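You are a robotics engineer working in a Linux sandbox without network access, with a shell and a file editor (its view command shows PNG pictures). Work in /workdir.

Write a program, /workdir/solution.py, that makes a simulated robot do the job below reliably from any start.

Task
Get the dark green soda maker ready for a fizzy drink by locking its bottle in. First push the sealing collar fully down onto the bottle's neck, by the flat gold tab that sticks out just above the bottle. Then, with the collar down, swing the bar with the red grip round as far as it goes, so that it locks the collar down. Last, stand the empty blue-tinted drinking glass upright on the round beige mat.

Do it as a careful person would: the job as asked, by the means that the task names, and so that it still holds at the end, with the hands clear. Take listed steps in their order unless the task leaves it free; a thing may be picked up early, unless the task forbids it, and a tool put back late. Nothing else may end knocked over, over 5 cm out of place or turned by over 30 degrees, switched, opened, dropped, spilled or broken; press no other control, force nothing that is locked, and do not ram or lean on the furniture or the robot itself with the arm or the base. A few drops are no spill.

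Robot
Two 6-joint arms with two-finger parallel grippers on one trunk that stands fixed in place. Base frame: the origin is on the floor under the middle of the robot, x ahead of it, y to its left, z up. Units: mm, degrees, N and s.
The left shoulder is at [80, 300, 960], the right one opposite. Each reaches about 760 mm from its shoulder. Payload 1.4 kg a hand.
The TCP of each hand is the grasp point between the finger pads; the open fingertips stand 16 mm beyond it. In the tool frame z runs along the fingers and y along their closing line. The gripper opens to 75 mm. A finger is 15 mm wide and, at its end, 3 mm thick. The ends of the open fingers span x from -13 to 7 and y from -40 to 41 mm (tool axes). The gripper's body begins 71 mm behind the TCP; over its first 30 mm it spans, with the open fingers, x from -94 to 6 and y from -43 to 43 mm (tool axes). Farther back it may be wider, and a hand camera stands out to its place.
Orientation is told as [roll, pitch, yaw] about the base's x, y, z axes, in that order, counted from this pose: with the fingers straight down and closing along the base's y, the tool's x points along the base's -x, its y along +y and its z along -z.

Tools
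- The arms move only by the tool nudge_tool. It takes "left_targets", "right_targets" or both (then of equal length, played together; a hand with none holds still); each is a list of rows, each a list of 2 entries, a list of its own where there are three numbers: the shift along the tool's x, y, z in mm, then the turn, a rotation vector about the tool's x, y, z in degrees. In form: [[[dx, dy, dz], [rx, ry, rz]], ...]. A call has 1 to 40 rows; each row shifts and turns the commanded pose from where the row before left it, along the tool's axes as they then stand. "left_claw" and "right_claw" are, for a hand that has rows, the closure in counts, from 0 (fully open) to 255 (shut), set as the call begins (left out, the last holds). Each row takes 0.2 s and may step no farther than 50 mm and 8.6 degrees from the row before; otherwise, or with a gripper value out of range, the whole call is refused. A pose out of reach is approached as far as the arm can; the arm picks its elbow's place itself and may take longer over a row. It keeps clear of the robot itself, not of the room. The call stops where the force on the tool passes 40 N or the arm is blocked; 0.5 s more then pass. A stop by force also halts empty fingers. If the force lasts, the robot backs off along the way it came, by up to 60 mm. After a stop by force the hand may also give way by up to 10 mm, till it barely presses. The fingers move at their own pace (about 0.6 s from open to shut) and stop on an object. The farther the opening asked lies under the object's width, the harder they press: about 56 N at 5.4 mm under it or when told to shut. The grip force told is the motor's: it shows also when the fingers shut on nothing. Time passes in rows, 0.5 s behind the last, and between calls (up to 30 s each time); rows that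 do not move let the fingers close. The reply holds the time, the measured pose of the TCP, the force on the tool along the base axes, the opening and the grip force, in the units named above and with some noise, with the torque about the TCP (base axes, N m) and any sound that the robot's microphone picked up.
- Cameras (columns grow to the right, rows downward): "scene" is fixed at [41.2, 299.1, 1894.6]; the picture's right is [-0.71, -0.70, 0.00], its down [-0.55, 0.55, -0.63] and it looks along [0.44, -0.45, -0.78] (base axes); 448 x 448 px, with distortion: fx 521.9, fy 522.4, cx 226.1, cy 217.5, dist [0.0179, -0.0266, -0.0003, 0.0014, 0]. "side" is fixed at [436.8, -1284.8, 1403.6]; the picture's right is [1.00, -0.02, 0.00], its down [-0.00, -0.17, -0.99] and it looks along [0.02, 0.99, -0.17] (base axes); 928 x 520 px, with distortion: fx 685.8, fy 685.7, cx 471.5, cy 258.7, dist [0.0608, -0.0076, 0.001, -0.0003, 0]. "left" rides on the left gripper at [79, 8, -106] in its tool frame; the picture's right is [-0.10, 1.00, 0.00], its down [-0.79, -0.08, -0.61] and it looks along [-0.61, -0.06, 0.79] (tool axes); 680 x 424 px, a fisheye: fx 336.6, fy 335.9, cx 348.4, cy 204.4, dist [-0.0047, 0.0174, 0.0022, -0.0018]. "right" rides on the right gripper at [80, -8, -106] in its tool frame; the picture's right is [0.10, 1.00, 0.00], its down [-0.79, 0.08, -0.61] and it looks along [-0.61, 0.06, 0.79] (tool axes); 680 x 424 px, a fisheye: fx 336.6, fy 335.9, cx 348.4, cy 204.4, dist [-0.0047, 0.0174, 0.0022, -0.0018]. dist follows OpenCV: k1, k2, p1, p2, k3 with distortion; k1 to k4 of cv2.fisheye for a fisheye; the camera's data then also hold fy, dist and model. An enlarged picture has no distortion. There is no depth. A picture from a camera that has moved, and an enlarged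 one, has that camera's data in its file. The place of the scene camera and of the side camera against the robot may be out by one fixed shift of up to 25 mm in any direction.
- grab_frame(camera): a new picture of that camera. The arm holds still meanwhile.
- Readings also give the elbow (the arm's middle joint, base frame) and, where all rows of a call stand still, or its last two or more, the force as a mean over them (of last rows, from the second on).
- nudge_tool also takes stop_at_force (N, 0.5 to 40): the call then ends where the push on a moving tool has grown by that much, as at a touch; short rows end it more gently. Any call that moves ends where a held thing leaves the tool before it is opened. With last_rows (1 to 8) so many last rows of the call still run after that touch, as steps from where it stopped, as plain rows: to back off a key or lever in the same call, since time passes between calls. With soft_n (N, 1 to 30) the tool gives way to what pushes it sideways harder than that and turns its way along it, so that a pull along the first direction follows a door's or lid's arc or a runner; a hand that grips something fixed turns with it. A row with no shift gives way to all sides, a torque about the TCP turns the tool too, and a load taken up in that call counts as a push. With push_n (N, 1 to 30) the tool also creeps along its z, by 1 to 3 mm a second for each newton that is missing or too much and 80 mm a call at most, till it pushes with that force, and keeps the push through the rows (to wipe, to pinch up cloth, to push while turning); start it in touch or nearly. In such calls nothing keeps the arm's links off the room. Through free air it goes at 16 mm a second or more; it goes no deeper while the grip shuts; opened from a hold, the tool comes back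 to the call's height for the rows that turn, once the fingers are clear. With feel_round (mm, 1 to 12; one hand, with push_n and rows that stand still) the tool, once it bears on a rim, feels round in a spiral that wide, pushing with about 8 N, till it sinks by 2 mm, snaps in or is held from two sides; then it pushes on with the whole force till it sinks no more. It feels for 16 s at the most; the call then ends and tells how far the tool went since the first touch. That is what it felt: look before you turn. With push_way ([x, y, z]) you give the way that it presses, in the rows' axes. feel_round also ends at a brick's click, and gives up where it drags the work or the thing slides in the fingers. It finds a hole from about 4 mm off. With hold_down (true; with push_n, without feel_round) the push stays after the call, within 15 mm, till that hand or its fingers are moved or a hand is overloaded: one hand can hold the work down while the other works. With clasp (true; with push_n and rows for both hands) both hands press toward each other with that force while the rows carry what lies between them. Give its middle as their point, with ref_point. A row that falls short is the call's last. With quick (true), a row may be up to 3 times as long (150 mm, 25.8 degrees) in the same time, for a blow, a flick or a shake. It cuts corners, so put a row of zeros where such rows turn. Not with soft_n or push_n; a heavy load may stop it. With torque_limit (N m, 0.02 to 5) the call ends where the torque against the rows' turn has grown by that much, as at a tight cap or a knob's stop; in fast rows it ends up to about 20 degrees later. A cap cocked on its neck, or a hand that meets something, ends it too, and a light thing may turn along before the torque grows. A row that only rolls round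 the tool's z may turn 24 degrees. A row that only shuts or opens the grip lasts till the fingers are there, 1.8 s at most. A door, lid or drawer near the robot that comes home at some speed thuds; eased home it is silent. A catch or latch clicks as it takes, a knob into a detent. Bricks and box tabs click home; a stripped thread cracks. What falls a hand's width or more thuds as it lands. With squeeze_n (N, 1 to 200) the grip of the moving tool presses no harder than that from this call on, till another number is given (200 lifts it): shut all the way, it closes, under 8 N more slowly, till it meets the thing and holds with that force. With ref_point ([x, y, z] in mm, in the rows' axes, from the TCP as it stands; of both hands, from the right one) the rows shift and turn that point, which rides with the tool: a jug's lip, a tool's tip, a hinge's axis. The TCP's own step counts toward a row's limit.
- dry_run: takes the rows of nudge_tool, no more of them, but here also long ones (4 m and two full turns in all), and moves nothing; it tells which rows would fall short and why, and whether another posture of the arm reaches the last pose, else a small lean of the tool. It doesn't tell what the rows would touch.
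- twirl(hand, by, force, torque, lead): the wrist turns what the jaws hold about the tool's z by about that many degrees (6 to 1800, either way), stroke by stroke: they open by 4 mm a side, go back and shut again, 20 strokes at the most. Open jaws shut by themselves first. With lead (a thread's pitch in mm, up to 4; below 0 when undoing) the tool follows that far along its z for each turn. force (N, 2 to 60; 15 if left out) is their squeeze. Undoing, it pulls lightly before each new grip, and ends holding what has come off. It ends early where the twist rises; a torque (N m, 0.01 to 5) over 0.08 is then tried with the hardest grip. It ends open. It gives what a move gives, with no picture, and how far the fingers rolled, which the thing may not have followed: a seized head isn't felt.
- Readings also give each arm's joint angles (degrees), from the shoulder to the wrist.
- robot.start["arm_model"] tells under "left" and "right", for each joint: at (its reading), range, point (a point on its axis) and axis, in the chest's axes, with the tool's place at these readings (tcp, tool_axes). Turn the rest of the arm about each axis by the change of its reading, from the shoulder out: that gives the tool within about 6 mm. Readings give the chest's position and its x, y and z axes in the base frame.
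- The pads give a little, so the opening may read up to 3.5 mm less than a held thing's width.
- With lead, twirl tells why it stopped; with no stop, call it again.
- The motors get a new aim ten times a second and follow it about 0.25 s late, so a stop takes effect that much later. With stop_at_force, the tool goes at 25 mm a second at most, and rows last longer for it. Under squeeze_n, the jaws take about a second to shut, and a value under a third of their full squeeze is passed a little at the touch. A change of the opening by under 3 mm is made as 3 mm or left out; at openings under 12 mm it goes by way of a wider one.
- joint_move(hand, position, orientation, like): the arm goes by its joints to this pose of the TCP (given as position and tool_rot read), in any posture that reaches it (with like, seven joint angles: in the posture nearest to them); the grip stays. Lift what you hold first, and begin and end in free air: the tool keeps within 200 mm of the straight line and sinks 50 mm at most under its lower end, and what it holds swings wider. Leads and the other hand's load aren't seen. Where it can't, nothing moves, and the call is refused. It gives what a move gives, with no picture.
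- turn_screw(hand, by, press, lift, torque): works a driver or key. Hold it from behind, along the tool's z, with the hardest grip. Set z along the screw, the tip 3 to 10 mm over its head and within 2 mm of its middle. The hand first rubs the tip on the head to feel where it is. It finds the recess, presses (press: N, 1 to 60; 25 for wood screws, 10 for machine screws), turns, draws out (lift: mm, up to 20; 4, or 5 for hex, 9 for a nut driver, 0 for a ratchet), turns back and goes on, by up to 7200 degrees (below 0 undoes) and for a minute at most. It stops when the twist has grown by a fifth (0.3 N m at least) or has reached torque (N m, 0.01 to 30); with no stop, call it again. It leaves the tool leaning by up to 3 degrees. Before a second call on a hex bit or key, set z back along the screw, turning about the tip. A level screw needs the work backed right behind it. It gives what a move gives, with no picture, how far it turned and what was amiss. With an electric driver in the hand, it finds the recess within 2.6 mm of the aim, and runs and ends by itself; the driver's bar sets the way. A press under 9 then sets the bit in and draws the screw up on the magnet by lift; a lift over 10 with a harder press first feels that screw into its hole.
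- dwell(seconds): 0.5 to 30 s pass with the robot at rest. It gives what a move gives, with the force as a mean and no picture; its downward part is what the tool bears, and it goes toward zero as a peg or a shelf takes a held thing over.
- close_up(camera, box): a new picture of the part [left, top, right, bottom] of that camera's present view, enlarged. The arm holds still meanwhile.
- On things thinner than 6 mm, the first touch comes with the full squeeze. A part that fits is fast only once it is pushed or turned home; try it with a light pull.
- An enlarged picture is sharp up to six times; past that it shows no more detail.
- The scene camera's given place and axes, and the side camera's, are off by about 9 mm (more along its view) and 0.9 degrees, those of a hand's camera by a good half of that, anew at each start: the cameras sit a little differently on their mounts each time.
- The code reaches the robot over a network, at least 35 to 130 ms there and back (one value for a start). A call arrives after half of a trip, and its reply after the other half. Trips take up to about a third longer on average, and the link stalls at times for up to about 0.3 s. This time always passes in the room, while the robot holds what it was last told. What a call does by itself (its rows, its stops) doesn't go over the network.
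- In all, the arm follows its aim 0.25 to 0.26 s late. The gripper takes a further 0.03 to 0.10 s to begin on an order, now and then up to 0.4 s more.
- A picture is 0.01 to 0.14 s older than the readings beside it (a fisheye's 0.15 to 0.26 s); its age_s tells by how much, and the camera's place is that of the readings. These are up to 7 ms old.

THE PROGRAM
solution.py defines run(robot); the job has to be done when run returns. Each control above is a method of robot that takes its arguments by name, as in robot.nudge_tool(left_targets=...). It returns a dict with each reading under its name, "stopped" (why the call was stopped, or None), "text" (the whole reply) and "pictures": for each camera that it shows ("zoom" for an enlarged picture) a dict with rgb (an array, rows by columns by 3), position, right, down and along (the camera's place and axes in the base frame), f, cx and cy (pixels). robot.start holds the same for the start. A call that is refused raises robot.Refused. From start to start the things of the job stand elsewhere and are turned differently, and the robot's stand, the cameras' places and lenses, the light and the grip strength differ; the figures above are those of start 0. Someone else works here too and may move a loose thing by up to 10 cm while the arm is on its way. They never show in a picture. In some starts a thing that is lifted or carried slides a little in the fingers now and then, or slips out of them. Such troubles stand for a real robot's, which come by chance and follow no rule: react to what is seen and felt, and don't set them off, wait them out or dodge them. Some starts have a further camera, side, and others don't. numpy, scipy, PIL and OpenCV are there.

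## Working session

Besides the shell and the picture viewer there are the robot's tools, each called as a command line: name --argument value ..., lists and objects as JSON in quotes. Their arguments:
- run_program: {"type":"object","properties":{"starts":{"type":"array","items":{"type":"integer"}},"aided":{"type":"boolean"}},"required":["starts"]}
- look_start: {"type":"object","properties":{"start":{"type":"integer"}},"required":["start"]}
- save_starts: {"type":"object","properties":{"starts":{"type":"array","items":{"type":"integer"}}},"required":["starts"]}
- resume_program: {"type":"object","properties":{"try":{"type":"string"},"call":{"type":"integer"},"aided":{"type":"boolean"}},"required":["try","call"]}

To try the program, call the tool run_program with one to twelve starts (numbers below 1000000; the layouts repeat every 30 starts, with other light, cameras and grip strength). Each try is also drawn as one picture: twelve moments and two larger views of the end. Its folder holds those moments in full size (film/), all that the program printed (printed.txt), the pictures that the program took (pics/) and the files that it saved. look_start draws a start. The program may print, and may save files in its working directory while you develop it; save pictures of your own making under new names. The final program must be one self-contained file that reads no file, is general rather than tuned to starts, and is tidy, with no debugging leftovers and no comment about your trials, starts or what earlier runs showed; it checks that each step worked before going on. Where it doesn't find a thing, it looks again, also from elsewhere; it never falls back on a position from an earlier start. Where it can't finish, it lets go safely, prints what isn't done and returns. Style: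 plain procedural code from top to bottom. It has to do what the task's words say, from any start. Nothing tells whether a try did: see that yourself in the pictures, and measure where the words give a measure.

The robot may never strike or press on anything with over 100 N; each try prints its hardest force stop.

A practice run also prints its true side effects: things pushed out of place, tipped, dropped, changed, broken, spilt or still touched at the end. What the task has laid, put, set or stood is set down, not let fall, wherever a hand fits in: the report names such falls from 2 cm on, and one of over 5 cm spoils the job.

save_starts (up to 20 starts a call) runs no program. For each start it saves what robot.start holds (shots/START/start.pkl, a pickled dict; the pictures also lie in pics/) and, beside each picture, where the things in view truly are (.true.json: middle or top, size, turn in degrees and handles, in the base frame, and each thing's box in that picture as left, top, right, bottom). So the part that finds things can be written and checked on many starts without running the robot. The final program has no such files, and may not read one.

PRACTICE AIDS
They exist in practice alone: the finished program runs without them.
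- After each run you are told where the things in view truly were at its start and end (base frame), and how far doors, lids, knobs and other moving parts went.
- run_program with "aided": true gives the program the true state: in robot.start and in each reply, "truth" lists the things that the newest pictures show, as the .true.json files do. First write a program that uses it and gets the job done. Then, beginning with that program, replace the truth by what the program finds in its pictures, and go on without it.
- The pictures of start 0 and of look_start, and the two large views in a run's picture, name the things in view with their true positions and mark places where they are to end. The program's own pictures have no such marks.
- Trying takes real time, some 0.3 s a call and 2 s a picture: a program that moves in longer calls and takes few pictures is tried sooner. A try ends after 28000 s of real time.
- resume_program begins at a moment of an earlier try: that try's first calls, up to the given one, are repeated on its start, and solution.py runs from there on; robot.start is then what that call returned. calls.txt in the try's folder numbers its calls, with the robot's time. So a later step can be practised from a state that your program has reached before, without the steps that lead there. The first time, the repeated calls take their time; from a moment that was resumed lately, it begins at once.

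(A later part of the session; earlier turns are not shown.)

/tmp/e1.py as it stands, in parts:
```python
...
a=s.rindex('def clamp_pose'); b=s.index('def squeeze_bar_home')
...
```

```bash
cd /workdir && cat src/c_vision.py
```

```text
# ---------------------------------------------------------------- pictures

def project(view, points):
    c = (points - view["position"]) @ np.array([view["right"], view["down"], view["along"]]).T
    x, y, z = np.moveaxis(c.astype(np.float32), -1, 0)
    k = [float(value) for value in view.get("dist", np.zeros(5))]
    if view.get("model") == "fisheye":
        r = np.hypot(x, y) + 1e-6
        angle = np.arctan2(r, z)
        a2 = np.minimum(angle * angle, 2)
        scale = angle * (1 + a2 * (k[0] + a2 * (k[1] + a2 * (k[2] + a2 * k[3])))) / r
        x, y = x * scale, y * scale
    else:
        x, y = x / np.maximum(z, 1), y / np.maximum(z, 1)
        r2 = np.minimum(x * x + y * y, 1)
        scale = 1 + r2 * (k[0] + r2 * (k[1] + r2 * k[4]))
        x, y = x * scale, y * scale
    return np.stack([view["cx"] + view["f"] * x, view["cy"] + view.get("fy", view["f"]) * y], -1)


def sample(view, layer, points):
    """A layer's values where a two-dimensional array of points is seen; NaN where it is hidden."""
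    pixels = np.clip(project(view, points), -9, 9999).astype(np.float32)
    return cv2.remap(view[layer], pixels, None, cv2.INTER_LINEAR, borderValue=(np.nan,) * 3)


def make_view(picture, pivot, hidden=None):
    """A picture with one layer for each colour that is looked for. Tilt errors turn it about pivot."""
    view = dict(picture, pivot=pivot)
    view["smooth"] = cv2.GaussianBlur(picture["rgb"].astype(np.float32), (0, 0), 0.7)
    red, green, blue = np.moveaxis(cv2.GaussianBlur(view["smooth"], (0, 0), 0.6) + 4, -1, 0)
    warm, yellow = np.log(red / green), np.log(green / blue)
    woody = (yellow > 0.2) & (warm > 0.08) & (green > 25)
    golden = (np.minimum(red, green) - blue) / np.sqrt(green + 20) / 2
    layers = {"green": ramp(yellow - warm, 0.1, 0.4) * ramp(warm, 0.2, 0.05) * ramp(yellow, 0.0, 0.15),
              "red": ramp(warm - 0.5 * yellow, 0.45, 0.8) * ramp(red, 20, 36),
              "gold": np.maximum(golden, -0.2) * ramp(warm - yellow, 0.12, -0.02),
              "beige": np.where(woody, -warm / 0.11, np.nan),
              "tinted": ramp(warm, 0.35, -0.25),
              "pale": np.log(view["smooth"][..., 2] + 25) / 0.6,
              "dark": -np.log(view["smooth"][..., 0] + 40) / 0.4}
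    for name, layer in layers.items():
        view[name] = (layer if hidden is None else np.where(hidden, np.nan, layer)).astype(np.float32)
    return view


def tilted(view, tilt):
    rotation = turn(tilt)
    axes = {name: rotation @ view[name] for name in ("right", "down", "along")}
    return dict(view, position=view["pivot"] + rotation @ (view["position"] - view["pivot"]), **axes)


def own_hand_mask(picture, tcp, axes, width):
    """Pixels of a hand's camera that show the hand itself."""
    finger = np.vstack([FINGER_CONTOUR, [[-85, 0, -55], [8, 0, -72], [8, 28, -72], [-85, 28, -72]]]) + width / 2 * Y
    body = np.array([[x, y, -68] for x in (-90, 11) for y in (-45, -20, 0, 20, 45)])
    mask = np.zeros(picture["rgb"].shape[:2], np.uint8)
    for cloud in (finger, finger * [1, -1, 1], body):
        pixels = project(picture, tcp + cloud @ axes.T)
        cv2.fillConvexPoly(mask, cv2.convexHull(np.round(pixels).astype(np.int32)), 1)
    return cv2.dilate(mask, np.ones((3, 3), np.uint8)) > 0


def balls_mask(picture, centres, radii):
    mask = np.zeros(picture["rgb"].shape[:2], np.uint8)
    depths = (centres - picture["position"]) @ picture["along"]
    for (u, v), depth, radius in zip(project(picture, centres), depths, radii):
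        if depth > 100:
            cv2.circle(mask, (int(u), int(v)), int(picture["f"] * radius / depth), 1, -1)
    return mask > 0


# ---------------------------------------------------------------- outlines
# An outline is a list of edges: what a thing shows to an eye, as points with outward directions.

def edge(name, layer, points, tangents, outward, eye, weight=1.0, ridge=False, blur=0.0):
    """The layer is high inside the edge, or, for a ridge, along it. Blur is the edge's half-width."""
    across = unit(np.cross(tangents, points - eye))
    across *= np.where((across * outward).sum(-1) < 0, -1, 1)[:, None]
    return {"name": name, "layer": layer, "points": points, "across": across, "weight": weight,
            "ridge": ridge, "blur": blur, "moves": np.zeros((len(points), 3, 3))}


def ring(name, layer, centre, radius, count, eye, **more):
    spokes = heading(np.arange(count) * 360 / count)
    return edge(name, layer, centre + radius * spokes, np.cross(UP, spokes), spokes, eye, **more)


def mat_outline(state, eye):
    return [ring("mat", "beige", state[FOOT] + 0.6 * MAT_HEIGHT * UP, MAT_RADIUS, 72, eye, blur=2.5)]


def glass_outline(state, eye):
    foot = state[FOOT]
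    spread = np.degrees(np.arccos(min(GLASS_RADIUS / (length((eye - foot)[:2]) + 1e-6), 1)))
    spokes = np.repeat(heading(bearing(eye - foot) + np.array([spread, -spread])), 12, 0)
    walls = GLASS_HEIGHT * UP + (GLASS_RADIUS - GLASS_FOOT_RADIUS) * spokes
    points = foot + GLASS_FOOT_RADIUS * spokes + np.tile(np.linspace(0.15, 0.92, 12), 2)[:, None] * walls
    return [ring("rim", "pale", foot + GLASS_HEIGHT * UP, GLASS_RADIUS, 48, eye, weight=2.0, ridge=True, blur=2.0),
            ring("bottom", "pale", foot + 1.5 * UP, GLASS_FOOT_RADIUS, 24, eye, weight=0.5, ridge=True, blur=2.5),
            edge("walls", "tinted", points, walls, spokes, eye, blur=3.5)]


def silhouette(cloud, eye, count):
    """Points round the contour of a convex cloud, its short sides well covered, and the direction at each."""
    ahead = unit(cloud.mean(0) - eye)
    side = unit(np.cross(ahead, UP + 0.1 * X))
    rays = cloud - eye
    flat = np.stack([rays @ side, rays @ np.cross(ahead, side)], 1) / (rays @ ahead)[:, None]
    hull = cv2.convexHull((1000 * flat).astype(np.float32), returnPoints=False)[:, 0]
    hull = np.append(hull, hull[0])
    run_up = np.r_[0, np.cumsum(length(np.diff(flat[hull], axis=0) / np.ptp(flat, axis=0) ** 0.7))]
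    at = np.interp((np.arange(count) + 0.5) / count * run_up[-1], run_up, np.arange(len(hull)))
    first, second = cloud[hull[at.astype(int)]], cloud[hull[at.astype(int) + 1]]
    return first + (at % 1)[:, None] * (second - first), second - first


def maker_outline(state, eye):
    heights = np.linspace(-0.995, 0.995, 200)
    ball = heading(137.508 * np.arange(200)) * np.sqrt(1 - heights ** 2)[:, None] + np.outer(heights, UP)
    parts, edges = maker_parts(state), []
    for name, layer, count, weight in (("head", "green", 70, 2.0), ("tab", "gold", 40, 1.0), ("grip", "red", 24, 1.0),
                                       ("button", "gold", 20, 0.5), ("foot", "green", 40, 0.7)):
        low, high, rounding = parts[name]
        cloud = on_maker(state, np.where(ball > 0, high - rounding, low + rounding) + rounding * ball)
        points, tangents = silhouette(cloud, eye, count)
        sight_lines = points[:, None] + unit(eye - points)[:, None] * np.arange(0, 200, 7.0)[:, None]
        shown = maker_distance(state, sight_lines).min(1) > -0.9
        back, _, height = ((points - state[FOOT]) @ turn(UP, state[YAW])).T
        if name == "head":  # its underside, and its flanks seen from the front, mirror and show no green
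            grazing = unit(points - eye) @ heading(state[YAW]) > 0.93
            shown &= (height > low[2] + 5) & ~(grazing & (back > -15))
        if name == "tab":  # its root mirrors the collar
            shown &= back < -28
        if shown.any():
            points = points[shown]
            part = edge(name, layer, points, tangents[shown], points - cloud.mean(0), eye, weight * shown.mean())
            part["moves"][:, 0] = np.radians(np.cross(UP, points - state[FOOT]))
            part["moves"][:, 1] = -UP * (name == "tab")
            part["moves"][:, 2] = np.radians(np.cross(points - on_maker(state, BAR_PIVOT), UP)) * (name == "grip")
            edges.append(part)
    return edges


def finger_outline(tcp, axes, width, eye):
    counts = (6, 6, 5, 3, 8, 8, 6)
    points = np.vstack([np.linspace(a, b, n + 2)[1:-1] for a, b, n in zip(FINGER_CONTOUR, FINGER_CONTOUR[1:], counts)])
    tangents = np.repeat(np.diff(FINGER_CONTOUR, axis=0), counts, 0)
    edges = []
    for side in (1, -1):
        placed = tcp + ((points + width / 2 * Y) * [1, side, 1]) @ axes.T
        along = (tangents * [1, side, 1]) @ axes.T
        edges.append(edge(side, "dark", placed, along, side * np.cross(along, placed - eye), eye))
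    return edges


# ---------------------------------------------------------------- finding outlines in pictures

def contrast(view, part, points, across, gap):
    """How much the picture looks like this edge at these points, from -1 to 1."""
    inner, outer = (sample(view, part["layer"], points + sign * gap * across) for sign in (-1, 1))
    if part["ridge"]:
        flanks = 0.7 * np.maximum(inner, outer) + 0.3 * np.minimum(inner, outer)
        return np.clip(sample(view, part["layer"], points) - flanks, 0, 1)
    return np.clip(inner - outer, -1, 1)


def scan(view, outline, state, shifts, step):
    """The best match among shifted copies of an outline, as (score, state)."""
    view = tilted(view, state[TILT])
    pixel = length(state[FOOT] - view["position"]) / view["f"]
    scores, weights = np.zeros(len(shifts)), 1e-6
    for part in outline(state, view["position"]):
        gap = part["blur"] + max(0.7 * step, 1.5 * pixel)
        for first in range(0, len(shifts), 10000):
            batch = slice(first, first + 10000)
            match = contrast(view, part, part["points"][::2] + shifts[batch, None], part["across"][::2], gap)
            scores[batch] += part["weight"] * np.nan_to_num(match).mean(1)
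        weights += part["weight"]
    return scores.max() / weights, state + np.r_[shifts[scores.argmax()], np.zeros(6)]


def grid(spans, steps):
    lines = [step * np.arange(-(span // step), span // step + 1) for span, step in zip(spans, steps)]
    return np.stack(np.meshgrid(*lines), -1).reshape(-1, 3)


def edge_offsets(view, part, reach):
    """For each point of an edge: pixels to the best match across it, its contrast, and a pixel's size."""
    pixel = np.maximum(length(part["points"] - view["position"]) / view["f"], 0.35 * part["blur"])
    across = (part["across"] * pixel[:, None])[:, None]
    offsets = np.linspace(-reach, reach, 41)
    points = part["points"][:, None] + offsets[:, None] * across
    strength = contrast(view, part, points, across, (2.5 + part["blur"] / pixel)[:, None, None])
    if part["ridge"]:
        core = 0.5 * part["blur"] * part["across"][:, None]
        sharp = np.exp(sum(sample(view, part["layer"], points + sign * core) for sign in (-1, 1)))
    else:
        sharp = length(sample(view, "smooth", points + 0.7 * across) - sample(view, "smooth", points - 0.7 * across))
        sharp = np.sqrt(sharp + 2)
    best = np.nan_to_num(strength * sharp * (1 - 0.3 * (offsets / reach) ** 2)).argmax(1)
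    found = np.nan_to_num(strength[np.arange(len(best)), best])
    return offsets[best], np.where(np.isnan(strength[:, 20]), np.nan, found), pixel


def fit(view, outline, state, mean, covariance, reach=8.0):
    """Pull an outline onto the picture's edges, weighed against what was known before."""
    known = np.linalg.inv(covariance)
    for reach in np.geomspace(max(reach, 4), 3, 7):
        seen = tilted(view, state[TILT])
        rows, offsets, strengths, shown, matched = [], [], [], {}, {}
        for part in outline(state, seen["position"]):
            offset, strength, pixel = edge_offsets(seen, part, reach)
            across = part["across"]
            swing = np.radians(np.cross(across, part["points"] - view["pivot"]))
            rows.append(np.hstack([across, swing, np.einsum("nij,nj->ni", part["moves"], across)]) / pixel[:, None])
            offsets.append(offset)
            strengths.append(strength)
            shown[part["name"]] = np.isfinite(strength).mean()
            matched[part["name"]] = ((strength > 0.3) & (np.abs(offset) < 2)).mean()
        rows, offsets, strengths = np.vstack(rows), np.concatenate(offsets), np.concatenate(strengths)
        change = np.zeros(9)
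        for tolerance in (reach, reach / 2, reach / 3):
            weights = 0.25 * ramp(np.nan_to_num(strengths), 0.15, 0.5) / (1 + ((offsets - rows @ change) / tolerance) ** 2)
            information = known + rows.T @ (weights[:, None] * rows)
            change = np.linalg.solve(information, known @ (mean - state) + rows.T @ (weights * offsets))
        state = state + change
    hits = ((strengths > 0.3) & (np.abs(offsets) < 2)).sum()
    return {"state": state, "covariance": np.linalg.inv(information), "shown": shown, "matched": matched,
            "quality": hits / max(np.isfinite(strengths).sum(), 0.42 * len(strengths))}


def spread(place, height, tilt, yaw=0.01, collar=0.01, bar=0.01):
    return np.diag(np.square([place, place, height, tilt, tilt, tilt, yaw, collar, bar]))


def on_worktop(state):
    """A state without the errors of height and tilt that belong to one camera."""
    return np.r_[state[:2], WORKTOP, ZERO, state[YAW:]]


def sweep(view, outline, step, template):
    """The likeliest places of a thing on the whole worktop, best first."""
    shifts, found = grid((60, 60, 0), (step, step, 1)), []
    height, width = view["rgb"].shape[:2]
    for centre in grid((240, 720, 0), (120, 120, 1)) + [600, 0, WORKTOP]:
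        u, v = project(view, centre + 50 * UP)
        if -40 < u < width + 40 and -40 < v < height + 40:
            found.append(scan(view, outline, np.r_[centre, template[3:]], shifts, step))
    best = []
    for score, state in sorted(found, key=lambda item: -item[0]):
        if score > 0.1 and all(length(state[FOOT] - other[FOOT]) > 30 for other in best):
            best.append(state)
    return best[:3]


THINGS = {"soda maker": (maker_outline, 8.0), "glass": (glass_outline, 3.0), "mat": (mat_outline, 5.0)}


def convincing(thing, found):
    """Whether enough of the thing's outline was matched to believe it."""
    quality, shown, matched = found["quality"], found["shown"], found["matched"]
    if thing != "glass":
        return quality > (0.6 if thing == "mat" else 0.55)
    if matched["rim"] > 0.85 and matched["bottom"] > 0.8:
        return True
    by_rim = quality > 0.6 and matched["rim"] > max(0.4, 0.55 * shown["rim"])
    by_bottom = quality > 0.64 and matched["bottom"] > 0.5
    without_rim = matched["bottom"] > max(0.75, 1.26 - matched["walls"])
    return matched["walls"] > 0.3 * shown["walls"] and (by_rim or by_bottom or without_rim)


def locate(view, thing, belief, span):
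    """The thing within span of where it is believed to be, or None."""
    outline, step = THINGS[thing]
    mean = belief["state"]
    step = min(step, span / 3)
    facing = turn(UP, bearing(mean[FOOT] - view["position"]))
    shifts = grid((span, span, min(span, 36)), (2 * step, step, step)) @ facing.T
    start = scan(view, outline, mean, shifts, step)[1]
    reach = 1.5 * step * view["f"] / length(mean[FOOT] - view["position"])
    found = fit(view, outline, start, mean, belief["covariance"], reach)
    as_expected = span <= 15 and length((found["state"] - mean)[FOOT]) < 5 and found["quality"] > 0.52
    return found if as_expected or convincing(thing, found) else None
```

```bash
cd /workdir && cat src/d_move.py src/e_look.py
```

```text
# ---------------------------------------------------------------- moving the arms

def pose(job, hand):
    rotation = Rotation.from_euler("xyz", job["reply"][hand + "_tool_rot"], degrees=True).as_matrix()
    return np.array(job["reply"][hand + "_position"], float), rotation @ FINGERS_DOWN


def joints(job, hand):
    return inverse(hand, *pose(job, hand))


def opening(job, hand):
    return job["reply"][hand + "_grip_width"]


def heard_click(job):
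    return "click" in str(job["reply"].get("heard"))


def other(hand):
    return "right" if hand == "left" else "left"


def play(job, hand, path, pace=30.0, rest=1, **options):
    """Command the arm through these joint angles, pace mm a row. False if the call was stopped."""
    arm, rows = job[hand], []
    for goal in path:
        start, goal = arm["command"], np.clip(goal, JOINT_LOW, JOINT_HIGH)
        (here, axes, _), (there, goal_axes, _) = forward(hand, start), forward(hand, goal)
        swing = max(length(turn_vector(axes.T @ goal_axes)), np.abs(goal - start).max())
        count = int(max(length(there - here) / pace, swing / 5)) + 1
        for q in np.linspace(start, goal, count + 1)[1:]:
            there, next_axes, _ = forward(hand, q)
            rows.append([((there - here) @ axes).tolist(), turn_vector(axes.T @ next_axes).tolist()])
            here, axes = there, next_axes
        arm["command"] = goal
    rows += [[[0.0] * 3, [0.0] * 3]] * rest
    for first in range(0, len(rows), 40):
        job["reply"] = reply = job["robot"].nudge_tool(**{hand + "_targets": rows[first:first + 40]}, **options)
        if reply["stopped"] or "out of reach" in reply["text"]:
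            arm.update(command=joints(job, hand), anchored=False)
            return False
    return True


def grip(job, hand, width, squeeze=200):
    claw = int(np.clip(round(255 * (1 - width / 75)), 0, 255))
    play(job, hand, [], rest=3 if width else 6, squeeze_n=squeeze, **{hand + "_claw": claw})


def anchor(job, hand):
    """Rows count from the commanded pose, so make that pose a known one."""
    if not job[hand]["anchored"]:
        q = np.clip(joints(job, hand), JOINT_LOW + 2, JOINT_HIGH - 2)
        tcp, axes, _ = forward(hand, q)
        angles = Rotation.from_matrix(axes @ FINGERS_DOWN).as_euler("xyz", degrees=True)
        try:
            job["reply"] = job["robot"].joint_move(hand=hand, position=tcp.tolist(), orientation=angles.tolist())
            job[hand].update(command=q, anchored=not job["reply"]["stopped"])
        except job["robot"].Refused:
            job[hand]["command"] = joints(job, hand)


def settle(job, hand, goal, tolerance):
    """Friction leaves the tool a little short; add what is missing to the command."""
    tcp, axes, _ = forward(hand, goal)
    for _ in range(3):
        here, here_axes = pose(job, hand)
        if length((tcp - here) @ axes * [0.5, 1, 0.5]) < tolerance:
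            break
        aim, aim_axes, _ = forward(hand, job[hand]["command"])
        share = min(1, 15 / length(tcp - here))
        aim_axes = turn(turn_vector(axes @ here_axes.T), share) @ aim_axes
        if not play(job, hand, [inverse(hand, aim + share * (tcp - here), aim_axes)]):
            return False
    return True


def line(hand, start, tcp, axes):
    """Joint angles along the straight way of the tool from start to a pose."""
    here, here_axes, _ = forward(hand, start)
    swing = turn_vector(here_axes.T @ axes)
    shares = np.linspace(0, 1, int(max(length(tcp - here) / 20, length(swing) / 5)) + 2)[1:]
    return [inverse(hand, here + share * (tcp - here), here_axes @ turn(swing, share)) for share in shares]


def slide(job, hand, tcp, axes, pace=15.0, tolerance=None, load=0.0):
    """Move the tool straight to a pose, bearing load newtons. False if the move was stopped."""
    path = line(hand, joints(job, hand), tcp, axes)
    commands = [q + wind_up(hand, q, load * UP) for q in path]
    return play(job, hand, commands, pace) and (tolerance is None or settle(job, hand, path[-1], tolerance))


def back_out(job, hand, distance):
    tcp, axes = pose(job, hand)
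    slide(job, hand, tcp - distance * axes[:, 2], axes, pace=10)


def drawn_in(hand, azimuth):
    """The posture with the hand close to its shoulder, above everything loose."""
    return inverse(hand, arm_base(hand) + 230 * heading(azimuth) + 180 * UP, tool_axes(azimuth, 48))


def at_rest(hand):
    return drawn_in(hand, 10 * SIDE[hand])


def clearance(job, hand, q, mind=("worktop", "glass")):
    """The least gap from the arm to the resting other arm, the soda maker and what else it is to mind."""
    centres, radii = arm_balls(hand, q, 75)
    others, other_radii = arm_balls(other(hand), at_rest(other(hand)), 75)
    gaps = [(length(centres[:, None] - others) - other_radii).min(1)]
    if job["soda maker"] is not None:
        gaps.append(maker_distance(job["soda maker"], centres))
    if "worktop" in mind:
        gaps.append(np.where(centres[:, 0] < 270, np.inf, centres[:, 2] - WORKTOP))
    if "glass" in mind and job["glass"] is not None:
        offset = centres - job["glass"][FOOT]
        gaps.append(np.maximum(length(offset[:, :2]) - GLASS_RADIUS, offset[:, 2] - GLASS_HEIGHT))
    return (np.min(gaps, 0) - radii).min()


def reaching_axes(hand, point, dip):
    """Tool axes that point from the shoulder to a place, dipping as steeply as the arm allows up to dip."""
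    choices = [tool_axes(bearing(point - arm_base(hand)), angle) for angle in np.arange(dip, -1, -2.0)]
    return max(choices, key=lambda axes: min(joint_margin(inverse(hand, point, axes)), 18))


def travel(job, hand, goal):
    """Bring the empty hand to a posture through free air, drawing it in on the way where that is needed."""
    anchor(job, hand)
    start = joints(job, hand)
    gap_at_start = clearance(job, hand, start) - 3
    wanted = min(35, gap_at_start, clearance(job, hand, goal) - 3)
    first, last = drawn_in(hand, start[0]), drawn_in(hand, goal[0])
    best = None
    for route in ([goal], [first, goal], [last, goal], [first, last, goal]):
        gap = min(clearance(job, hand, q) for a, b in zip([start] + route, route) for q in np.linspace(a, b, 14))
        if best is None or gap > best[0]:
            best = (gap, route)
        if gap >= wanted:
            break
    if best[0] < min(gap_at_start, 3):
        raise RuntimeError(f"the {hand} arm has no free way")
    if not play(job, hand, best[1]):
        raise RuntimeError(f"the {hand} arm was stopped on its way")


def draw_in(job, hand):
    travel(job, hand, at_rest(hand))


# ---------------------------------------------------------------- looking

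def calibrate_mount(job, hand, picture):
    """Tell from the open fingers in the picture how the hand's camera truly sits."""
    tcp, axes = pose(job, hand)
    view = make_view(picture, picture["position"])

    def outline(state, eye):
        return finger_outline(state[FOOT], axes, opening(job, hand), eye)

    mean = np.r_[tcp, np.zeros(6)]
    start = scan(view, outline, mean, grid((15, 15, 15), (1.5, 1.5, 1.5)), 1.5)[1]
    found = fit(view, outline, start, mean, spread(5, 5, 0.3), 5)
    if found["quality"] > max(job[hand]["mount quality"], 0.45):
        job[hand].update({"mount quality": found["quality"], "mount shift": (tcp - found["state"][FOOT]) @ axes,
                          "mount tilt": found["state"][TILT] @ axes})


def hand_view(job, hand):
    picture = job["robot"].grab_frame(camera=hand)["pictures"][hand]
    if job[hand]["mount quality"] < 0.7 and opening(job, hand) > 74:
        calibrate_mount(job, hand, picture)
    tcp, axes = pose(job, hand)
    position = picture["position"] + axes @ job[hand]["mount shift"]
    picture = tilted(dict(picture, position=position, pivot=position), axes @ job[hand]["mount tilt"])
    return make_view(picture, tcp, own_hand_mask(picture, tcp, axes, opening(job, hand)))


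def fixed_view(job, camera, around=None, radius=0.0):
    """A picture of a fixed camera, or an enlarged part round a point, with the arms masked out."""
    if around is None:
        picture = job["robot"].grab_frame(camera=camera)["pictures"][camera]
    else:
        whole = job["robot"].start["pictures"][camera]
        point, size = around - job["camera shift"].get(camera, ZERO), np.array(whole["rgb"].shape[1::-1])
        half = min(radius * whole["f"] / length(point - whole["position"]), size.min() / 2)
        middle = np.clip(project(whole, point), half, size - half)
        box = [int(value) for value in np.r_[middle - half, middle + half]]
        picture = job["robot"].close_up(camera=camera, box=box)["pictures"]["zoom"]
    picture = dict(picture, position=picture["position"] + job["camera shift"].get(camera, ZERO))
    arms = [balls_mask(picture, *arm_balls(hand, joints(job, hand), opening(job, hand))) for hand in SIDE]
    return make_view(picture, picture["position"], np.any(arms, 0))


def first_belief(job, hand, state, doubt, **more):
    """What a hand's camera may expect of a thing that it has not looked at yet."""
    state = state.copy()
    state[TILT] = pose(job, hand)[1] @ job[hand]["tilt"]
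    return {"state": state, "covariance": spread(doubt, 7, 3, **more)}


def sight(view, thing, belief, spans):
    """Look for a thing in a hand's picture, in ever wider spans round the believed place."""
    for span in spans:
        drift = spread(2.5 if span == spans[0] else span / 2, 2.5, 0.8)
        found = locate(view, thing, dict(belief, covariance=belief["covariance"] + drift), span)
        if found:
            return found
    return None


def note(job, hand, thing, found):
    """Keep where a hand's camera saw a thing, and how far the hand leans from its readings."""
    job[thing] = on_worktop(found["state"])
    job[hand]["tilt"] = found["state"][TILT] @ pose(job, hand)[1]


def search_view(view, thing, template, tilt_doubt):
    """The thing anywhere on the worktop in one picture, or None."""
    outline, step = THINGS[thing]
    doubt = spread(20, 3 + 2 * tilt_doubt, tilt_doubt, yaw=15)
    fits = [fit(view, outline, state, state, doubt, 5) for state in sweep(view, outline, step, template)]
    fits = [found for found in fits if convincing(thing, found)]
    return on_worktop(max(fits, key=lambda found: found["quality"])["state"]) if fits else None


def search_fixed(job, thing):
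    """Look for a thing with the fixed cameras: first where it last stood, then everywhere."""
    outline, step = THINGS[thing]
    for camera in job["camera shift"]:
        places = [] if job[thing] is None else [job[thing]]
        for attempt in range(2):
            for state in places:
                view = fixed_view(job, camera, state[FOOT] + 40 * UP, 150)
                found = locate(view, thing, {"state": state, "covariance": spread(40, 15, 0.05)}, 25)
                if found and found["quality"] > 0.72:
                    # These cameras tell the direction better than the distance.
                    ray = found["state"][FOOT] - view["position"]
                    return np.r_[view["position"] + ray * (WORKTOP - view["position"][2]) / ray[2], np.zeros(6)]
            places = sweep(fixed_view(job, camera), outline, step, np.zeros(9))[:2] if attempt == 0 else []
    return None


def search_by_hand(job, thing, hands):
    """Look over the worktop with the hands' cameras, from several postures."""
    for inward in (15, -10, 40):
        for hand in hands:
            travel(job, hand, drawn_in(hand, -inward * SIDE[hand]) + [0, 0, -8, 18, 0, 0])
            view = hand_view(job, hand)
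            axes = pose(job, hand)[1]
            for pitch in (0, 2, -2, 4, -4):
                template = np.r_[ZERO, axes @ (job[hand]["tilt"] + pitch * Y), ZERO]
                state = search_view(view, thing, template, 2.0)
                if state is not None:
                    return state
            draw_in(job, hand)
    return None


def find(job, thing, hands):
    state = search_fixed(job, thing)
    if state is None:
        state = search_by_hand(job, thing, hands)
    if state is None:
        raise RuntimeError(f"the {thing} was not found")
    job[thing] = state


def find_maker(job):
    """Find the soda maker with each fixed camera, and note by how much that camera is off."""
    template = np.zeros(9) if job["soda maker"] is None else job["soda maker"]
    for camera in ("scene", "side"):
        if camera in job["robot"].start["pictures"]:
            view = fixed_view(job, camera)
            for yaw in (0, 20, -20, 40, -40):
                state = search_view(view, "soda maker", template + yaw * np.eye(9)[YAW], 0.1)
                if state is not None:
                    if job["soda maker"] is None:
                        job["soda maker"] = state
                    miss = job["soda maker"][FOOT] - state[FOOT]
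                    job["camera shift"][camera] = job["camera shift"].get(camera, ZERO) + miss
                    break
    if job["soda maker"] is None:
        job["soda maker"] = search_by_hand(job, "soda maker", SIDE)
    if job["soda maker"] is None:
        raise RuntimeError("the soda maker was not found")
```

```bash
cd /workdir && cat src/f_maker.py src/h_run.py src/z_debug.py build.sh
```

```text
# ---------------------------------------------------------------- the soda maker

def maker_pose(state, point, yaw):
    """A level tool pose given in the maker's frame, as the arm has to be told it."""
    return on_maker(state, point), turn(-state[TILT]) @ tool_axes(state[YAW] + yaw, 0)


def bite_pose(state, angle, depth=8.0):
    """The fingers along the bar: their pads on the red grip, their tips on the bar behind it."""
    point = BAR_PIVOT + (BAR_LENGTH - depth) * heading(BAR_REST - angle) + BITE_HEIGHT * UP
    return maker_pose(state, point, BAR_REST - 180 - angle)


def clamp_pose(state, aside):
    """The fingers either side of the tab and the bar's end."""
    return maker_pose(state, [-66, aside, BITE_HEIGHT], 0)


def hand_for_bar(state, at_work="left"):
    """The arm that does the next step on the bar farthest from its limits, or the one at work if it will do."""
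    poses = [clamp_pose(state, -8)] if state[BAR] > BAR_IN_CLAMP else [bite_pose(state, a) for a in (state[BAR], 35)]

    def ease(hand):
        postures = [inverse(hand, *place) for place in poses]
        return min(min(joint_margin(q), (q[2] - FOREARM_BEND) / 3, 15) for q in postures)

    return max((at_work, other(at_work)), key=ease)


def sight_maker(job, hand, belief, spans, turned=0.3):
    """Measure the maker with its collar and bar, wherever in their travel those two stand."""
    view, fits = hand_view(job, hand), []
    loose = belief["covariance"] + spread(2 * turned, 0, 0, turned, 3, 8)
    for collar in (0, COLLAR_TRAVEL):
        state = np.r_[belief["state"][:COLLAR], collar, belief["state"][BAR]]
        found = sight(view, "soda maker", {"state": state, "covariance": loose}, spans)
        if found:
            states = [np.r_[found["state"][:BAR], angle] for angle in np.linspace(0, BAR_SWING, 17)]
            state = max(states, key=lambda state: scan(view, maker_outline, state, ZERO[None], 3)[0])
            fits.append(fit(view, maker_outline, state, state, found["covariance"] + spread(1, 1, 0.3, 0.3, 3, 8), 6))
    return max(fits, key=lambda found: found["quality"], default=None)


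def view_maker(job, hand, belief=None, turned=0.3):
    """Stand the open hand before the maker and measure it; from other places too if that fails."""
    places = [(55, 0, 30), (110, 0, 25), (150, -30, 0), (150, 30, 40), (220, 0, 0)]
    for back, aside, up in places[belief is None:]:
        state = job["soda maker"] if belief is None else belief["state"]
        spot = on_maker(state, TAB_SPOT + aside * Y)
        tcp = spot - back * heading(bearing(spot - arm_base(hand))) + up * UP
        posture = inverse(hand, tcp, reaching_axes(hand, tcp, 16 if back < 100 else 26))
        if clearance(job, hand, posture) < 8:
            continue
        travel(job, hand, posture)
        if opening(job, hand) < 70:
            grip(job, hand, 75)
        if belief is None:
            found = sight_maker(job, hand, first_belief(job, hand, state, 25, yaw=1.0), (56, 120))
        else:
            found = sight_maker(job, hand, belief, (12, 56, 120), turned)
        if found:
            note(job, hand, "soda maker", found)
            job["measured by"] = hand
            return found
    raise RuntimeError("the soda maker could not be made out from close by")


def press_tab(job, hand, state):
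    """Set the shut fingertips on the tab and press harder and harder till the collar clicks home."""
    spot = on_maker(state, TAB_SPOT - state[COLLAR] * UP)
    axes = reaching_axes(hand, spot + 30 * UP, 16)
    touch = spot - axes @ FINGERTIP
    grip(job, hand, 0)
    slide(job, hand, touch + 14 * UP, axes, tolerance=2.5)
    slide(job, hand, touch - 3 * UP, axes, pace=6)
    q = inverse(hand, touch - 6 * UP, axes)
    clicked = False
    for force in np.arange(6, 31, 2.0):
        if not play(job, hand, [q + wind_up(hand, q, -force * UP)]) or length(pose(job, hand)[0] - touch) > 45:
            break
        clicked = heard_click(job)
        if clicked:
            break
    play(job, hand, [q], pace=35)
    slide(job, hand, touch + 20 * UP, axes)
    return clicked


def push_collar_down(job, hand, found):
    for _ in range(3):
        clicked = press_tab(job, hand, found["state"])
        found = view_maker(job, hand, found)
        if found["state"][COLLAR] > (0.4 if clicked else 0.8) * COLLAR_TRAVEL:
            return found
    raise RuntimeError("the collar does not stay down")


def line_up(job, hand, found, tcp, axes):
    """Stand the open fingers a little short of a pose on the maker, and measure it anew from there."""
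    travel(job, hand, inverse(hand, tcp - 58 * axes[:, 2], axes))
    if opening(job, hand) < 70:
        grip(job, hand, 75)
    return sight_maker(job, hand, found, (12, 56), turned=3) or view_maker(job, hand, found)


def twist_bar(job, hand, found, depth, weight):
    """Bite the bar and turn it most of the way with the wrist, bearing down on it meanwhile.

    A plain push on the grip would slide the free-standing maker round instead.
    """
    found = line_up(job, hand, found, *bite_pose(found["state"], found["state"][BAR]))
    state = found["state"]
    tcp, axes = bite_pose(state, state[BAR], depth)
    grip(job, hand, 32)
    slide(job, hand, tcp - 35 * axes[:, 2], axes, tolerance=1.5)
    slide(job, hand, tcp, axes, pace=8, tolerance=1.0)
    grip(job, hand, 0)
    if 7 < opening(job, hand) < 18:
        for angle in np.arange(state[BAR], BAR_SWING + 2, 5.4):
            q = inverse(hand, *bite_pose(state, angle, depth))
            if not play(job, hand, [q + wind_up(hand, q, -weight * UP)], pace=20):
                break
            arm = (on_maker(state, BAR_PIVOT) - pose(job, hand)[0]) @ turn(UP, state[YAW])
            reached = BAR_REST - 180 - bearing(arm)
            found = dict(found, state=np.r_[found["state"][:BAR], reached])
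            seen = reached < 29 and sight_maker(job, hand, found, (12,), turned=4)
            if seen:
                found = dict(seen, state=np.r_[seen["state"][:BAR], reached + seen["state"][YAW] - state[YAW]])
            if not seen or abs(seen["state"][YAW] - state[YAW]) > 4:
                break
        play(job, hand, [joints(job, hand)])
    grip(job, hand, 24)
    back_out(job, hand, 60)
    return found


def squeeze_bar_home(job, hand, state):
    """Shut the fingers on the bar's end and the tab's far edge. True if that brought the bar to its stop."""
    parts = maker_parts(state)
    tcp, axes = clamp_pose(state, (parts["grip"][0][1] + parts["tab"][1][1]) / 2)
    slide(job, hand, tcp - 42 * axes[:, 2], axes, tolerance=1.5)
    slide(job, hand, tcp, axes, pace=8, tolerance=1.5)
    play(job, hand, [inverse(hand, *clamp_pose(state, -3))], pace=4, rest=5, squeeze_n=25, **{hand + "_claw": 255})
    clicked = heard_click(job)
    grip(job, hand, 0, squeeze=30)
    home = clicked or heard_click(job) or 42 < opening(job, hand) < 47
    grip(job, hand, 75)
    back_out(job, hand, 60)
    return home


def lock_bar(job, hand, found):
    first_yaw = found["state"][YAW]
    for depth, weight in ((8, 10), (5, 13), (3, 16), (6, 16), (3, 16), (6, 16)):
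        if hand_for_bar(found["state"], hand) != hand:
            draw_in(job, hand)
            hand = other(hand)
            found = view_maker(job, hand, view_maker(job, hand))
        if found["state"][BAR] > BAR_IN_CLAMP:
            found = line_up(job, hand, found, *clamp_pose(found["state"], -14))
            home = squeeze_bar_home(job, hand, found["state"])
            found = line_up(job, hand, found, *clamp_pose(found["state"], -14))
            note(job, hand, "soda maker", found)
            if home and found["state"][BAR] > BAR_SWING - 3:
                draw_in(job, hand)
                return
        elif abs(found["state"][YAW] - first_yaw) < 15:
            found = view_maker(job, hand, twist_bar(job, hand, found, depth, weight), turned=3)
    raise RuntimeError("the bar does not go round to its stop")


# ---------------------------------------------------------------- the job

def withdraw(job, hand):
    """Put down or let go what the hand holds, and draw it in if the way is free."""
    try:
        tcp, axes = pose(job, hand)
        if holding(job, hand):
            set_down(job, hand, tcp - (LIFT - MAT_HEIGHT) * UP, axes)
        elif opening(job, hand) < 70:
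            let_go(job, hand)
        draw_in(job, hand)
    except (RuntimeError, job["robot"].Refused) as trouble:
        print(f"The {hand} arm stays where it is: {trouble}.")


def run(robot):
    job = {"robot": robot, "reply": robot.start, "camera shift": {"scene": ZERO}, "measured by": None,
           "soda maker": None, "glass": None, "mat": None}
    for hand in SIDE:
        job[hand] = {"command": joints(job, hand), "anchored": False, "tilt": ZERO,
                     "mount quality": 0.0, "mount shift": ZERO, "mount tilt": ZERO}
        calibrate_mount(job, hand, robot.start["pictures"][hand])
    steps = ["push the collar down", "swing the bar round", "stand the glass on the mat"]
    try:
        for hand in SIDE:
            anchor(job, hand)
            play(job, hand, [drawn_in(hand, job[hand]["command"][0]), at_rest(hand)])
        find_maker(job)
        hand = hand_for_bar(job["soda maker"])
        found = view_maker(job, hand, view_maker(job, hand))
        found = push_collar_down(job, hand, found)
        steps.pop(0)
        lock_bar(job, hand, found)
        steps.pop(0)
        stand_glass_on_mat(job)
        print("The bottle is locked in and the glass stands on the mat.")
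    except (RuntimeError, robot.Refused) as trouble:
        print(f"Not done: {', '.join(steps)} ({trouble}).")
        for hand in SIDE:
            withdraw(job, hand)




# ---- development wrapper
import pickle as _pk, sys as _sys, traceback as _tb
np.set_printoptions(precision=1, suppress=True, linewidth=200)
_LOG = []; _OUT = []; _JOB = {}
def _p(*a): _OUT.append(' '.join(str(x) for x in a))
def _tr(job):
    T = {t['name']: t for t in job['reply'].get('truth', [])}
    g = T.get('water glass'); o = ''
    if 'soda maker sealing collar' in T and not _JOB.get('g'): o += ' col %s' % T['soda maker sealing collar']['now']
    if 'soda maker lock bar' in T and not _JOB.get('g'): o += ' bar %s piv %s' % (T['soda maker lock bar']['now'], T['soda maker lock bar']['pivot'][:2])
    if 'soda maker' in T and not _JOB.get('g'): o += ' yaw %s' % (T['soda maker']['yaw'] + 90)
    if 'soda maker lock bar' in T and _JOB.get('g'): o += ' piv %s' % T['soda maker lock bar']['pivot'][:2]
    if g and _JOB.get('g'): o += ' G %s t%s z%s' % (np.array(g['centre'][:2]), g['tilt'], g['foot_top_z'][0])
    return o
def _who():
    return '/'.join(f.name for f in _tb.extract_stack()[:-2] if f.name in globals() and not f.name.startswith('_') and f.name != 'run')[-24:]
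_play = play
def _play2(job, hand, path, *a, **k):
    r = _play(job, hand, path, *a, **k); o = job['reply']; _JOB['g'] = job['glass'] is not None
    extra = [l for l in o['text'].split('\n') if not l.startswith(('left_', 'right_', 'time_s', 'chest')) and 'joints allow' not in l]
    _p(' mv', o['time_s'], _who(), hand[0], pose(job, hand)[0], 'dq', job[hand]['command'] - joints(job, hand), 'F', np.round(o[hand + '_contact_force']).astype(int), 'w', opening(job, hand), _tr(job), extra or '')
    return r
play = _play2
_mv = make_view
def _mv2(picture, pivot, hidden=None):
    v = _mv(picture, pivot, hidden); v['id'] = len(_LOG); _LOG.append(dict(pic=picture, pivot=pivot, hidden=hidden, fits=[])); return v
make_view = _mv2
_fit = fit
def _fit2(view, outline, state, mean, cov, reach=8.0):
    r = _fit(view, outline, state, mean, cov, reach)
    _LOG[view['id']]['fits'].append(dict(outline=outline.__name__, start=state, mean=mean, cov=cov, reach=reach, res=r, who=_who()))
    _p('FIT', view['id'], _who(), outline.__name__[:5], r['state'] if outline.__name__ != 'outline' else (r['state'] - mean)[:6], 'q %.2f' % r['quality'], ' '.join('%s %d/%d' % (k, 100 * r['matched'][k], 100 * r['shown'][k]) for k in r['shown']))
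    return r
fit = _fit2
_run = run
def run(robot):
    try: _run(robot)
    except Exception: _p(_tb.format_exc()); print(_tb.format_exc()[-500:])
    finally:
        _pk.dump(_LOG, open('log.pkl', 'wb')); open('log.txt', 'w').write('\n'.join(_OUT) + '\n')
#!/bin/sh
cd /workdir
if [ "$1" = final ]; then cat src/[a-y]_*.py > solution.py; else cat src/[a-z]_*.py > solution.py; fi
python3 -m py_compile solution.py && wc -l solution.py
```

```bash
cd /workdir && cat src/g_glass.py
```

```text
# ---------------------------------------------------------------- taking the glass

def hold_pose(hand, foot, dip, skew, tilt=ZERO, back=0.0):
    """The tool round a glass with this foot, or back from there on its way in, for a hand that leans by tilt.

    The fingers are turned by skew from the line out of the shoulder. The flatter the hand, the
    higher it has to be for the camera under it to clear the worktop.
    """
    yaw = bearing(foot - arm_base(hand)) + skew
    height = np.clip(97 * np.cos(np.radians(dip)) - 108 * np.sin(np.radians(dip)) + 25, 68, 93)
    height += 22 * ramp(dip, 30, 16) * ramp(back, 28, 48)
    return foot + height * UP - back * heading(yaw), tool_axes(yaw, dip) @ turn(-tilt)


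def best_skew(job, hand, foot, dip):
    """The least skew at which the hand gets to a glass at this place with room to spare, or None."""
    for skew in (0, 12, -12, 25, -25, 40, -40):
        tcp, axes = hold_pose(hand, foot, dip, skew)
        postures = [inverse(hand, tcp + shift, axes) for shift in (ZERO, LIFT * UP, -70 * axes[:, 2])]
        if (length(forward(hand, postures[0])[0] - tcp) < 35
                and min(joint_margin(q) for q in postures) > min(dip - 7, 12)
                and min(clearance(job, hand, q, ["worktop"]) for q in postures) > min(dip - 4, 20)):
            return skew
    return None


def plan_hold(job, takers):
    """Hand, dip and skew to take the glass with, if possible such as suit the mat too; or None."""
    glass = job["glass"][FOOT]
    hands = sorted(SIDE, key=lambda hand: length(glass - arm_base(hand)))
    holds = [(hand, dip) for dip in (35, 30, 25, 20, 16, 13, 10, 8, 6) for hand in hands]
    placing = [(hand, dip) for hand, dip in holds if best_skew(job, hand, job["mat"][FOOT], dip) is not None]
    for hand, dip in [(hand, dip) for hand, dip in placing if dip >= min(25, placing[0][1])] + holds:
        skew = best_skew(job, hand, glass, dip) if hand in takers else None
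        if skew is not None:
            return {"hand": hand, "dip": dip, "skew": skew, "handed on": False}
    return None


def take_bearings(job, hand):
    """Each arm is a little off in its own way: measure the maker with this one and shift all else to suit."""
    before = job["soda maker"][FOOT]
    view_maker(job, hand)
    shift = job["soda maker"][FOOT] - before
    for camera in job["camera shift"]:
        job["camera shift"][camera] = job["camera shift"][camera] + shift
    for thing in ("glass", "mat"):
        job[thing][FOOT] += shift


def sight_glass(job, hand):
    """Measure the glass with this hand's camera from above and before it."""
    foot, looks = job["glass"][FOOT], 0
    for back, up, dip in ((130, 160, 50), (190, 200, 50), (165, 115, 26), (230, 110, 18)):
        tcp = foot - back * heading(bearing(foot - arm_base(hand))) + up * UP
        posture = inverse(hand, tcp, reaching_axes(hand, tcp, dip))
        if looks < 2 and joint_margin(posture) > 0 and clearance(job, hand, posture) > 20:
            looks += 1
            travel(job, hand, posture)
            found = sight(hand_view(job, hand), "glass", first_belief(job, hand, job["glass"], 15), (30, 120))
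            if found:
                note(job, hand, "glass", found)
                return found
    return None


def holding(job, hand):
    return 55 < opening(job, hand) < 74.4


def let_go(job, hand):
    play(job, hand, [joints(job, hand)])
    grip(job, hand, 75)
    back_out(job, hand, 85)


def dipped(job, hand, tcp, axes, most):
    """These axes dipped by up to so many degrees more, as far as the arm has room."""
    for more in np.arange(most, 0, -3):
        q = inverse(hand, tcp, axes @ turn(Y, more))
        if joint_margin(q) > 8 and clearance(job, hand, q, ["worktop"]) > 22:
            return axes @ turn(Y, more)
    return axes


def reach_for_glass(job, hand, hold, found):
    """Come down before the glass in short steps, looking after each. Its foot, or None if it has moved."""
    for back, high in ((88, 1.0), (80, 0.7), (78, 0.35), (76, 0.0), (48, 0.0)):
        foot = found["state"][FOOT]
        tcp, axes = hold_pose(hand, foot, hold["dip"], hold["skew"], job[hand]["tilt"], back)
        tcp[2] += high * (foot[2] + OVER_GLASS - tcp[2])
        axes = dipped(job, hand, tcp, axes, high * (45 - hold["dip"]))
        if high == 1:
            travel(job, hand, inverse(hand, tcp, axes))
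        else:
            slide(job, hand, tcp, axes, pace=12, tolerance=2 if back < 50 else None)
        found = sight(hand_view(job, hand), "glass", found, (15,))
        if found:
            note(job, hand, "glass", found)
        if found is None or length((found["state"][FOOT] - foot)[:2]) > 18:
            slide(job, hand, np.r_[tcp[:2], foot[2] + OVER_GLASS + 10], axes)
            return None
    return found["state"][FOOT]


def take_glass(job, hand, hold, found):
    """Slide the open fingers round the glass and shut them. False if it is not where it was seen."""
    foot = reach_for_glass(job, hand, hold, found)
    if foot is None:
        return False
    for back, pace, tolerance in ((38, 10, 1.5), (0, 6, 3)):
        tcp, axes = hold_pose(hand, foot, hold["dip"], hold["skew"], job[hand]["tilt"], back)
        slide(job, hand, tcp, axes, pace, tolerance)
    grip(job, hand, 0, squeeze=30)
    if not holding(job, hand):
        let_go(job, hand)
        return False
    here, axes = pose(job, hand)
    hold.update(foot=foot + (here - tcp)[2] * UP, seat=(foot - here) @ axes, width=opening(job, hand), slid=0.0)
    return True


# ---------------------------------------------------------------- carrying the glass

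def off_mat(job):
    return length(job["glass"][FOOT] - job["mat"][FOOT])


def sight_mat(job, hand):
    found = sight(hand_view(job, hand), "mat", first_belief(job, hand, job["mat"], 15), (35, 120))
    if found:
        job["mat"] = on_worktop(found["state"])
    return found is not None


def sits_well(job, hand, hold):
    """See how far the glass has slid down in the fingers. False if it is gone or needs a new grip."""
    shifted = abs(opening(job, hand) - hold["width"]) > 0.45
    if shifted:  # a picture is older than the readings
        play(job, hand, [])
    tcp, axes = pose(job, hand)
    foot = tcp + axes @ hold["seat"]
    job["glass"][:2] = foot[:2]
    if not holding(job, hand):
        return False
    belief = first_belief(job, hand, np.r_[foot - hold["slid"] * UP, np.zeros(6)], 6)
    found = sight(hand_view(job, hand), "glass", belief, (9, 36))
    if found:
        hold["slid"] = max(foot[2] - found["state"][2], 0)
    elif shifted:
        hold["slid"] = LIFT
    hold["width"] = opening(job, hand)
    return hold["slid"] < LIFT / 2 or off_mat(job) < MAT_RADIUS + GLASS_RADIUS


def lane(job, hand, hold, goal, end_skew):
    """Feet and skews that lead the glass to a place, round the front of the maker where that is needed."""
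    best, start = None, hold["foot"]
    detours = [[on_maker(job["soda maker"], [x, side * y, goal[2] - WORKTOP]) for side in sides]
               for x, y in ((-135, 110), (-170, 135)) for sides in ([1], [-1], [1, -1])]
    for corners in [[]] + detours:
        places = [start] + sorted(corners, key=lambda corner: length(corner - start)) + [goal]
        feet = np.vstack([np.linspace(a, b, int(length(b - a) / 20) + 2)[1:] for a, b in zip(places, places[1:])])
        steps = list(zip(feet, np.linspace(hold["skew"], end_skew, len(feet))))
        postures = [inverse(hand, *hold_pose(hand, foot, hold["dip"], skew, job[hand]["tilt"])) for foot, skew in steps]
        gaps = [maker_distance(job["soda maker"], feet + height * UP).min() - GLASS_RADIUS for height in (-LIFT, 50)]
        gaps += [clearance(job, hand, q, []) - 100 * (joint_margin(q) < -1) for q in postures]
        if best is None or min(gaps) > best[0] + 3:
            best = (min(gaps), steps)
        if best[0] > 30:
            break
    return best[1]


def carry(job, hand, hold, place, end_skew):
    """Carry the glass to above a place, checking on it now and then. False if that ended early."""
    steps, path = lane(job, hand, hold, np.r_[place[:2], hold["foot"][2]], end_skew), []
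    for count, (foot, skew) in enumerate(steps, 1):
        q = inverse(hand, *hold_pose(hand, foot + hold["slid"] * UP, hold["dip"], skew, job[hand]["tilt"]))
        path.append(q + wind_up(hand, q, GLASS_WEIGHT * UP))
        near_mat = length((foot - job["mat"][FOOT])[:2]) < MAT_RADIUS + GLASS_RADIUS + 30
        if len(path) >= (2 if near_mat else 7) or count == len(steps):
            hold.update(foot=foot, skew=skew)
            if not (play(job, hand, path, pace=25) and sits_well(job, hand, hold)):
                return False
            path = []
    return True


def check_mat(job, hand, dip):
    """Dip the hand with the glass to see where the mat lies now. False if a move ended early."""
    level = job[hand]["command"]
    tcp, axes = pose(job, hand)
    q = inverse(hand, tcp + 8 * UP, dipped(job, hand, tcp + 8 * UP, axes, 41 - dip))
    if not play(job, hand, [q + wind_up(hand, q, GLASS_WEIGHT * UP)]):
        return False
    if not sight_mat(job, hand):
        seen = search_fixed(job, "mat")
        job["mat"] = job["mat"] if seen is None else seen
    return play(job, hand, [level]) and holding(job, hand)


def relay_spot(job, hand, dip):
    """A free place before the soda maker where the other hand can take the glass over."""
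    for spot in on_maker(job["soda maker"], [[x, y, 0] for x in (-165, -205) for y in (0, 50, -50, 100, -100, -160)]):
        if (length(spot - job["mat"][FOOT]) > MAT_RADIUS + GLASS_RADIUS + 15
                and best_skew(job, hand, spot, dip) is not None
                and joint_margin(inverse(other(hand), *hold_pose(other(hand), spot, 20, 0))) > 12):
            return spot
    return None


def bring_to_goal(job, hand, hold):
    """Carry the lifted glass over the mat, or else to where the other hand can take it over."""
    dip = hold["dip"]
    for _ in range(3):
        mat = job["mat"][FOOT]
        skew = best_skew(job, hand, mat, dip)
        if skew is None:
            spot = relay_spot(job, hand, dip)
            hold["handed on"] = spot is None or carry(job, hand, hold, spot, best_skew(job, hand, spot, dip))
            return
        short = mat - 60 * heading(bearing(mat - arm_base(hand)) + skew)
        if not (carry(job, hand, hold, short, skew) and check_mat(job, hand, dip)):
            return
        if length(job["mat"][FOOT] - mat) < 40:
            carry(job, hand, hold, job["mat"][FOOT], skew)
            return


def set_down(job, hand, tcp, axes):
    """Lower the glass till the wrist no longer sags under its weight, and let it go."""
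    slide(job, hand, tcp, axes, pace=5, load=GLASS_WEIGHT)
    for lower in range(0, 33, 8):
        slide(job, hand, tcp - lower * UP, axes, pace=6)
        q = joints(job, hand)
        if (job[hand]["command"] - q)[3] / wind_up(hand, q, UP)[3] < 0.4 * GLASS_WEIGHT:
            break
    let_go(job, hand)


def move_glass(job, hand, hold):
    """Lift the gripped glass, carry it as far as it gets, and set it down."""
    tcp, axes = pose(job, hand)
    lift = LIFT * UP - 10 * heading(bearing(axes[:, 2]))
    hold["foot"] = hold["foot"] + lift
    if slide(job, hand, tcp + lift, axes, pace=8, tolerance=3, load=GLASS_WEIGHT) and sits_well(job, hand, hold):
        bring_to_goal(job, hand, hold)
    play(job, hand, [])  # fingers that have lost the glass take a moment to shut
    job["glass"][:2] = pose(job, hand)[0][:2]
    if holding(job, hand):
        axes = hold_pose(hand, job["glass"][FOOT], hold["dip"], hold["skew"], job[hand]["tilt"])[1]
        set_down(job, hand, np.r_[job["glass"][:2], tcp[2] + MAT_HEIGHT + hold["slid"]], axes)
    else:
        let_go(job, hand)


def handle_glass(job, hand):
    """Do what this hand can to get the glass onto the mat, and tell what is to come next."""
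    for _ in range(6):
        found = sight_glass(job, hand)
        if found is None:
            break
        mat_seen = off_mat(job) < 100 and sight_mat(job, hand)
        if off_mat(job) < WELL_CENTRED:
            return "nothing" if mat_seen else "search"
        hold = plan_hold(job, [hand])
        if hold and take_glass(job, hand, hold, found):
            move_glass(job, hand, hold)
        if hold is None or hold["handed on"]:
            return "other hand"
    return "search"


def stand_glass_on_mat(job):
    hand, to_come = "left", "search"
    for _ in range(8):
        if to_come == "search":
            find_maker(job)
            find(job, "mat", ("right", "left"))
            find(job, "glass", ("left", "right"))
            if off_mat(job) < WELL_CENTRED:
                return
            hold = plan_hold(job, SIDE)
            hand = hold["hand"] if hold else hand
        else:
            hand = other(hand)
        if hand != job["measured by"]:
            take_bearings(job, hand)
        to_come = handle_glass(job, hand)
        draw_in(job, hand)
        if to_come == "nothing":
            return
    raise RuntimeError("the glass could not be brought to the mat")
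```

```bash
cd /workdir && cp -r src /tmp/src_v26 && ./build.sh final && awk 'length > 120 {print FILENAME": "FNR": "length}' solution.py; python3 -m pyflakes solution.py 2>/dev/null; python3 - <<'E'
import ast,re
s=open('/workdir/solution.py').read()
t=ast.parse(s)
names=[]
for n in t.body:
    if isinstance(n,ast.FunctionDef): names.append(n.name)
    elif isinstance(n,ast.Assign):
        for x in ast.walk(n.targets[0]):
            if isinstance(x,ast.Name): names.append(x.id)
for n in names:
    if len(re.findall(r'\b'+n+r'\b',s))<2: print('unused',n)
# unused locals / args
for n in t.body:
    if isinstance(n,ast.FunctionDef):
        st={x.id for x in ast.walk(n) if isinstance(x,ast.Name) and isinstance(x.ctx,ast.Store)}|{a.arg for a in n.args.args}
        ld={x.id for x in ast.walk(n) if isinstance(x,ast.Name) and isinstance(x.ctx,ast.Load)}
        u=st-ld-{'_'}
        if u: print(n.name,u)
        sh=st&set(names)
        if sh: print('shadows',n.name,sh)
E
```

```text
1248 solution.py
solution.py: 387: 123
unused run
shadows forward {'joints'}
shadows arm_balls {'joints'}
shadows glass_outline {'spread'}
shadows sweep {'other'}
```

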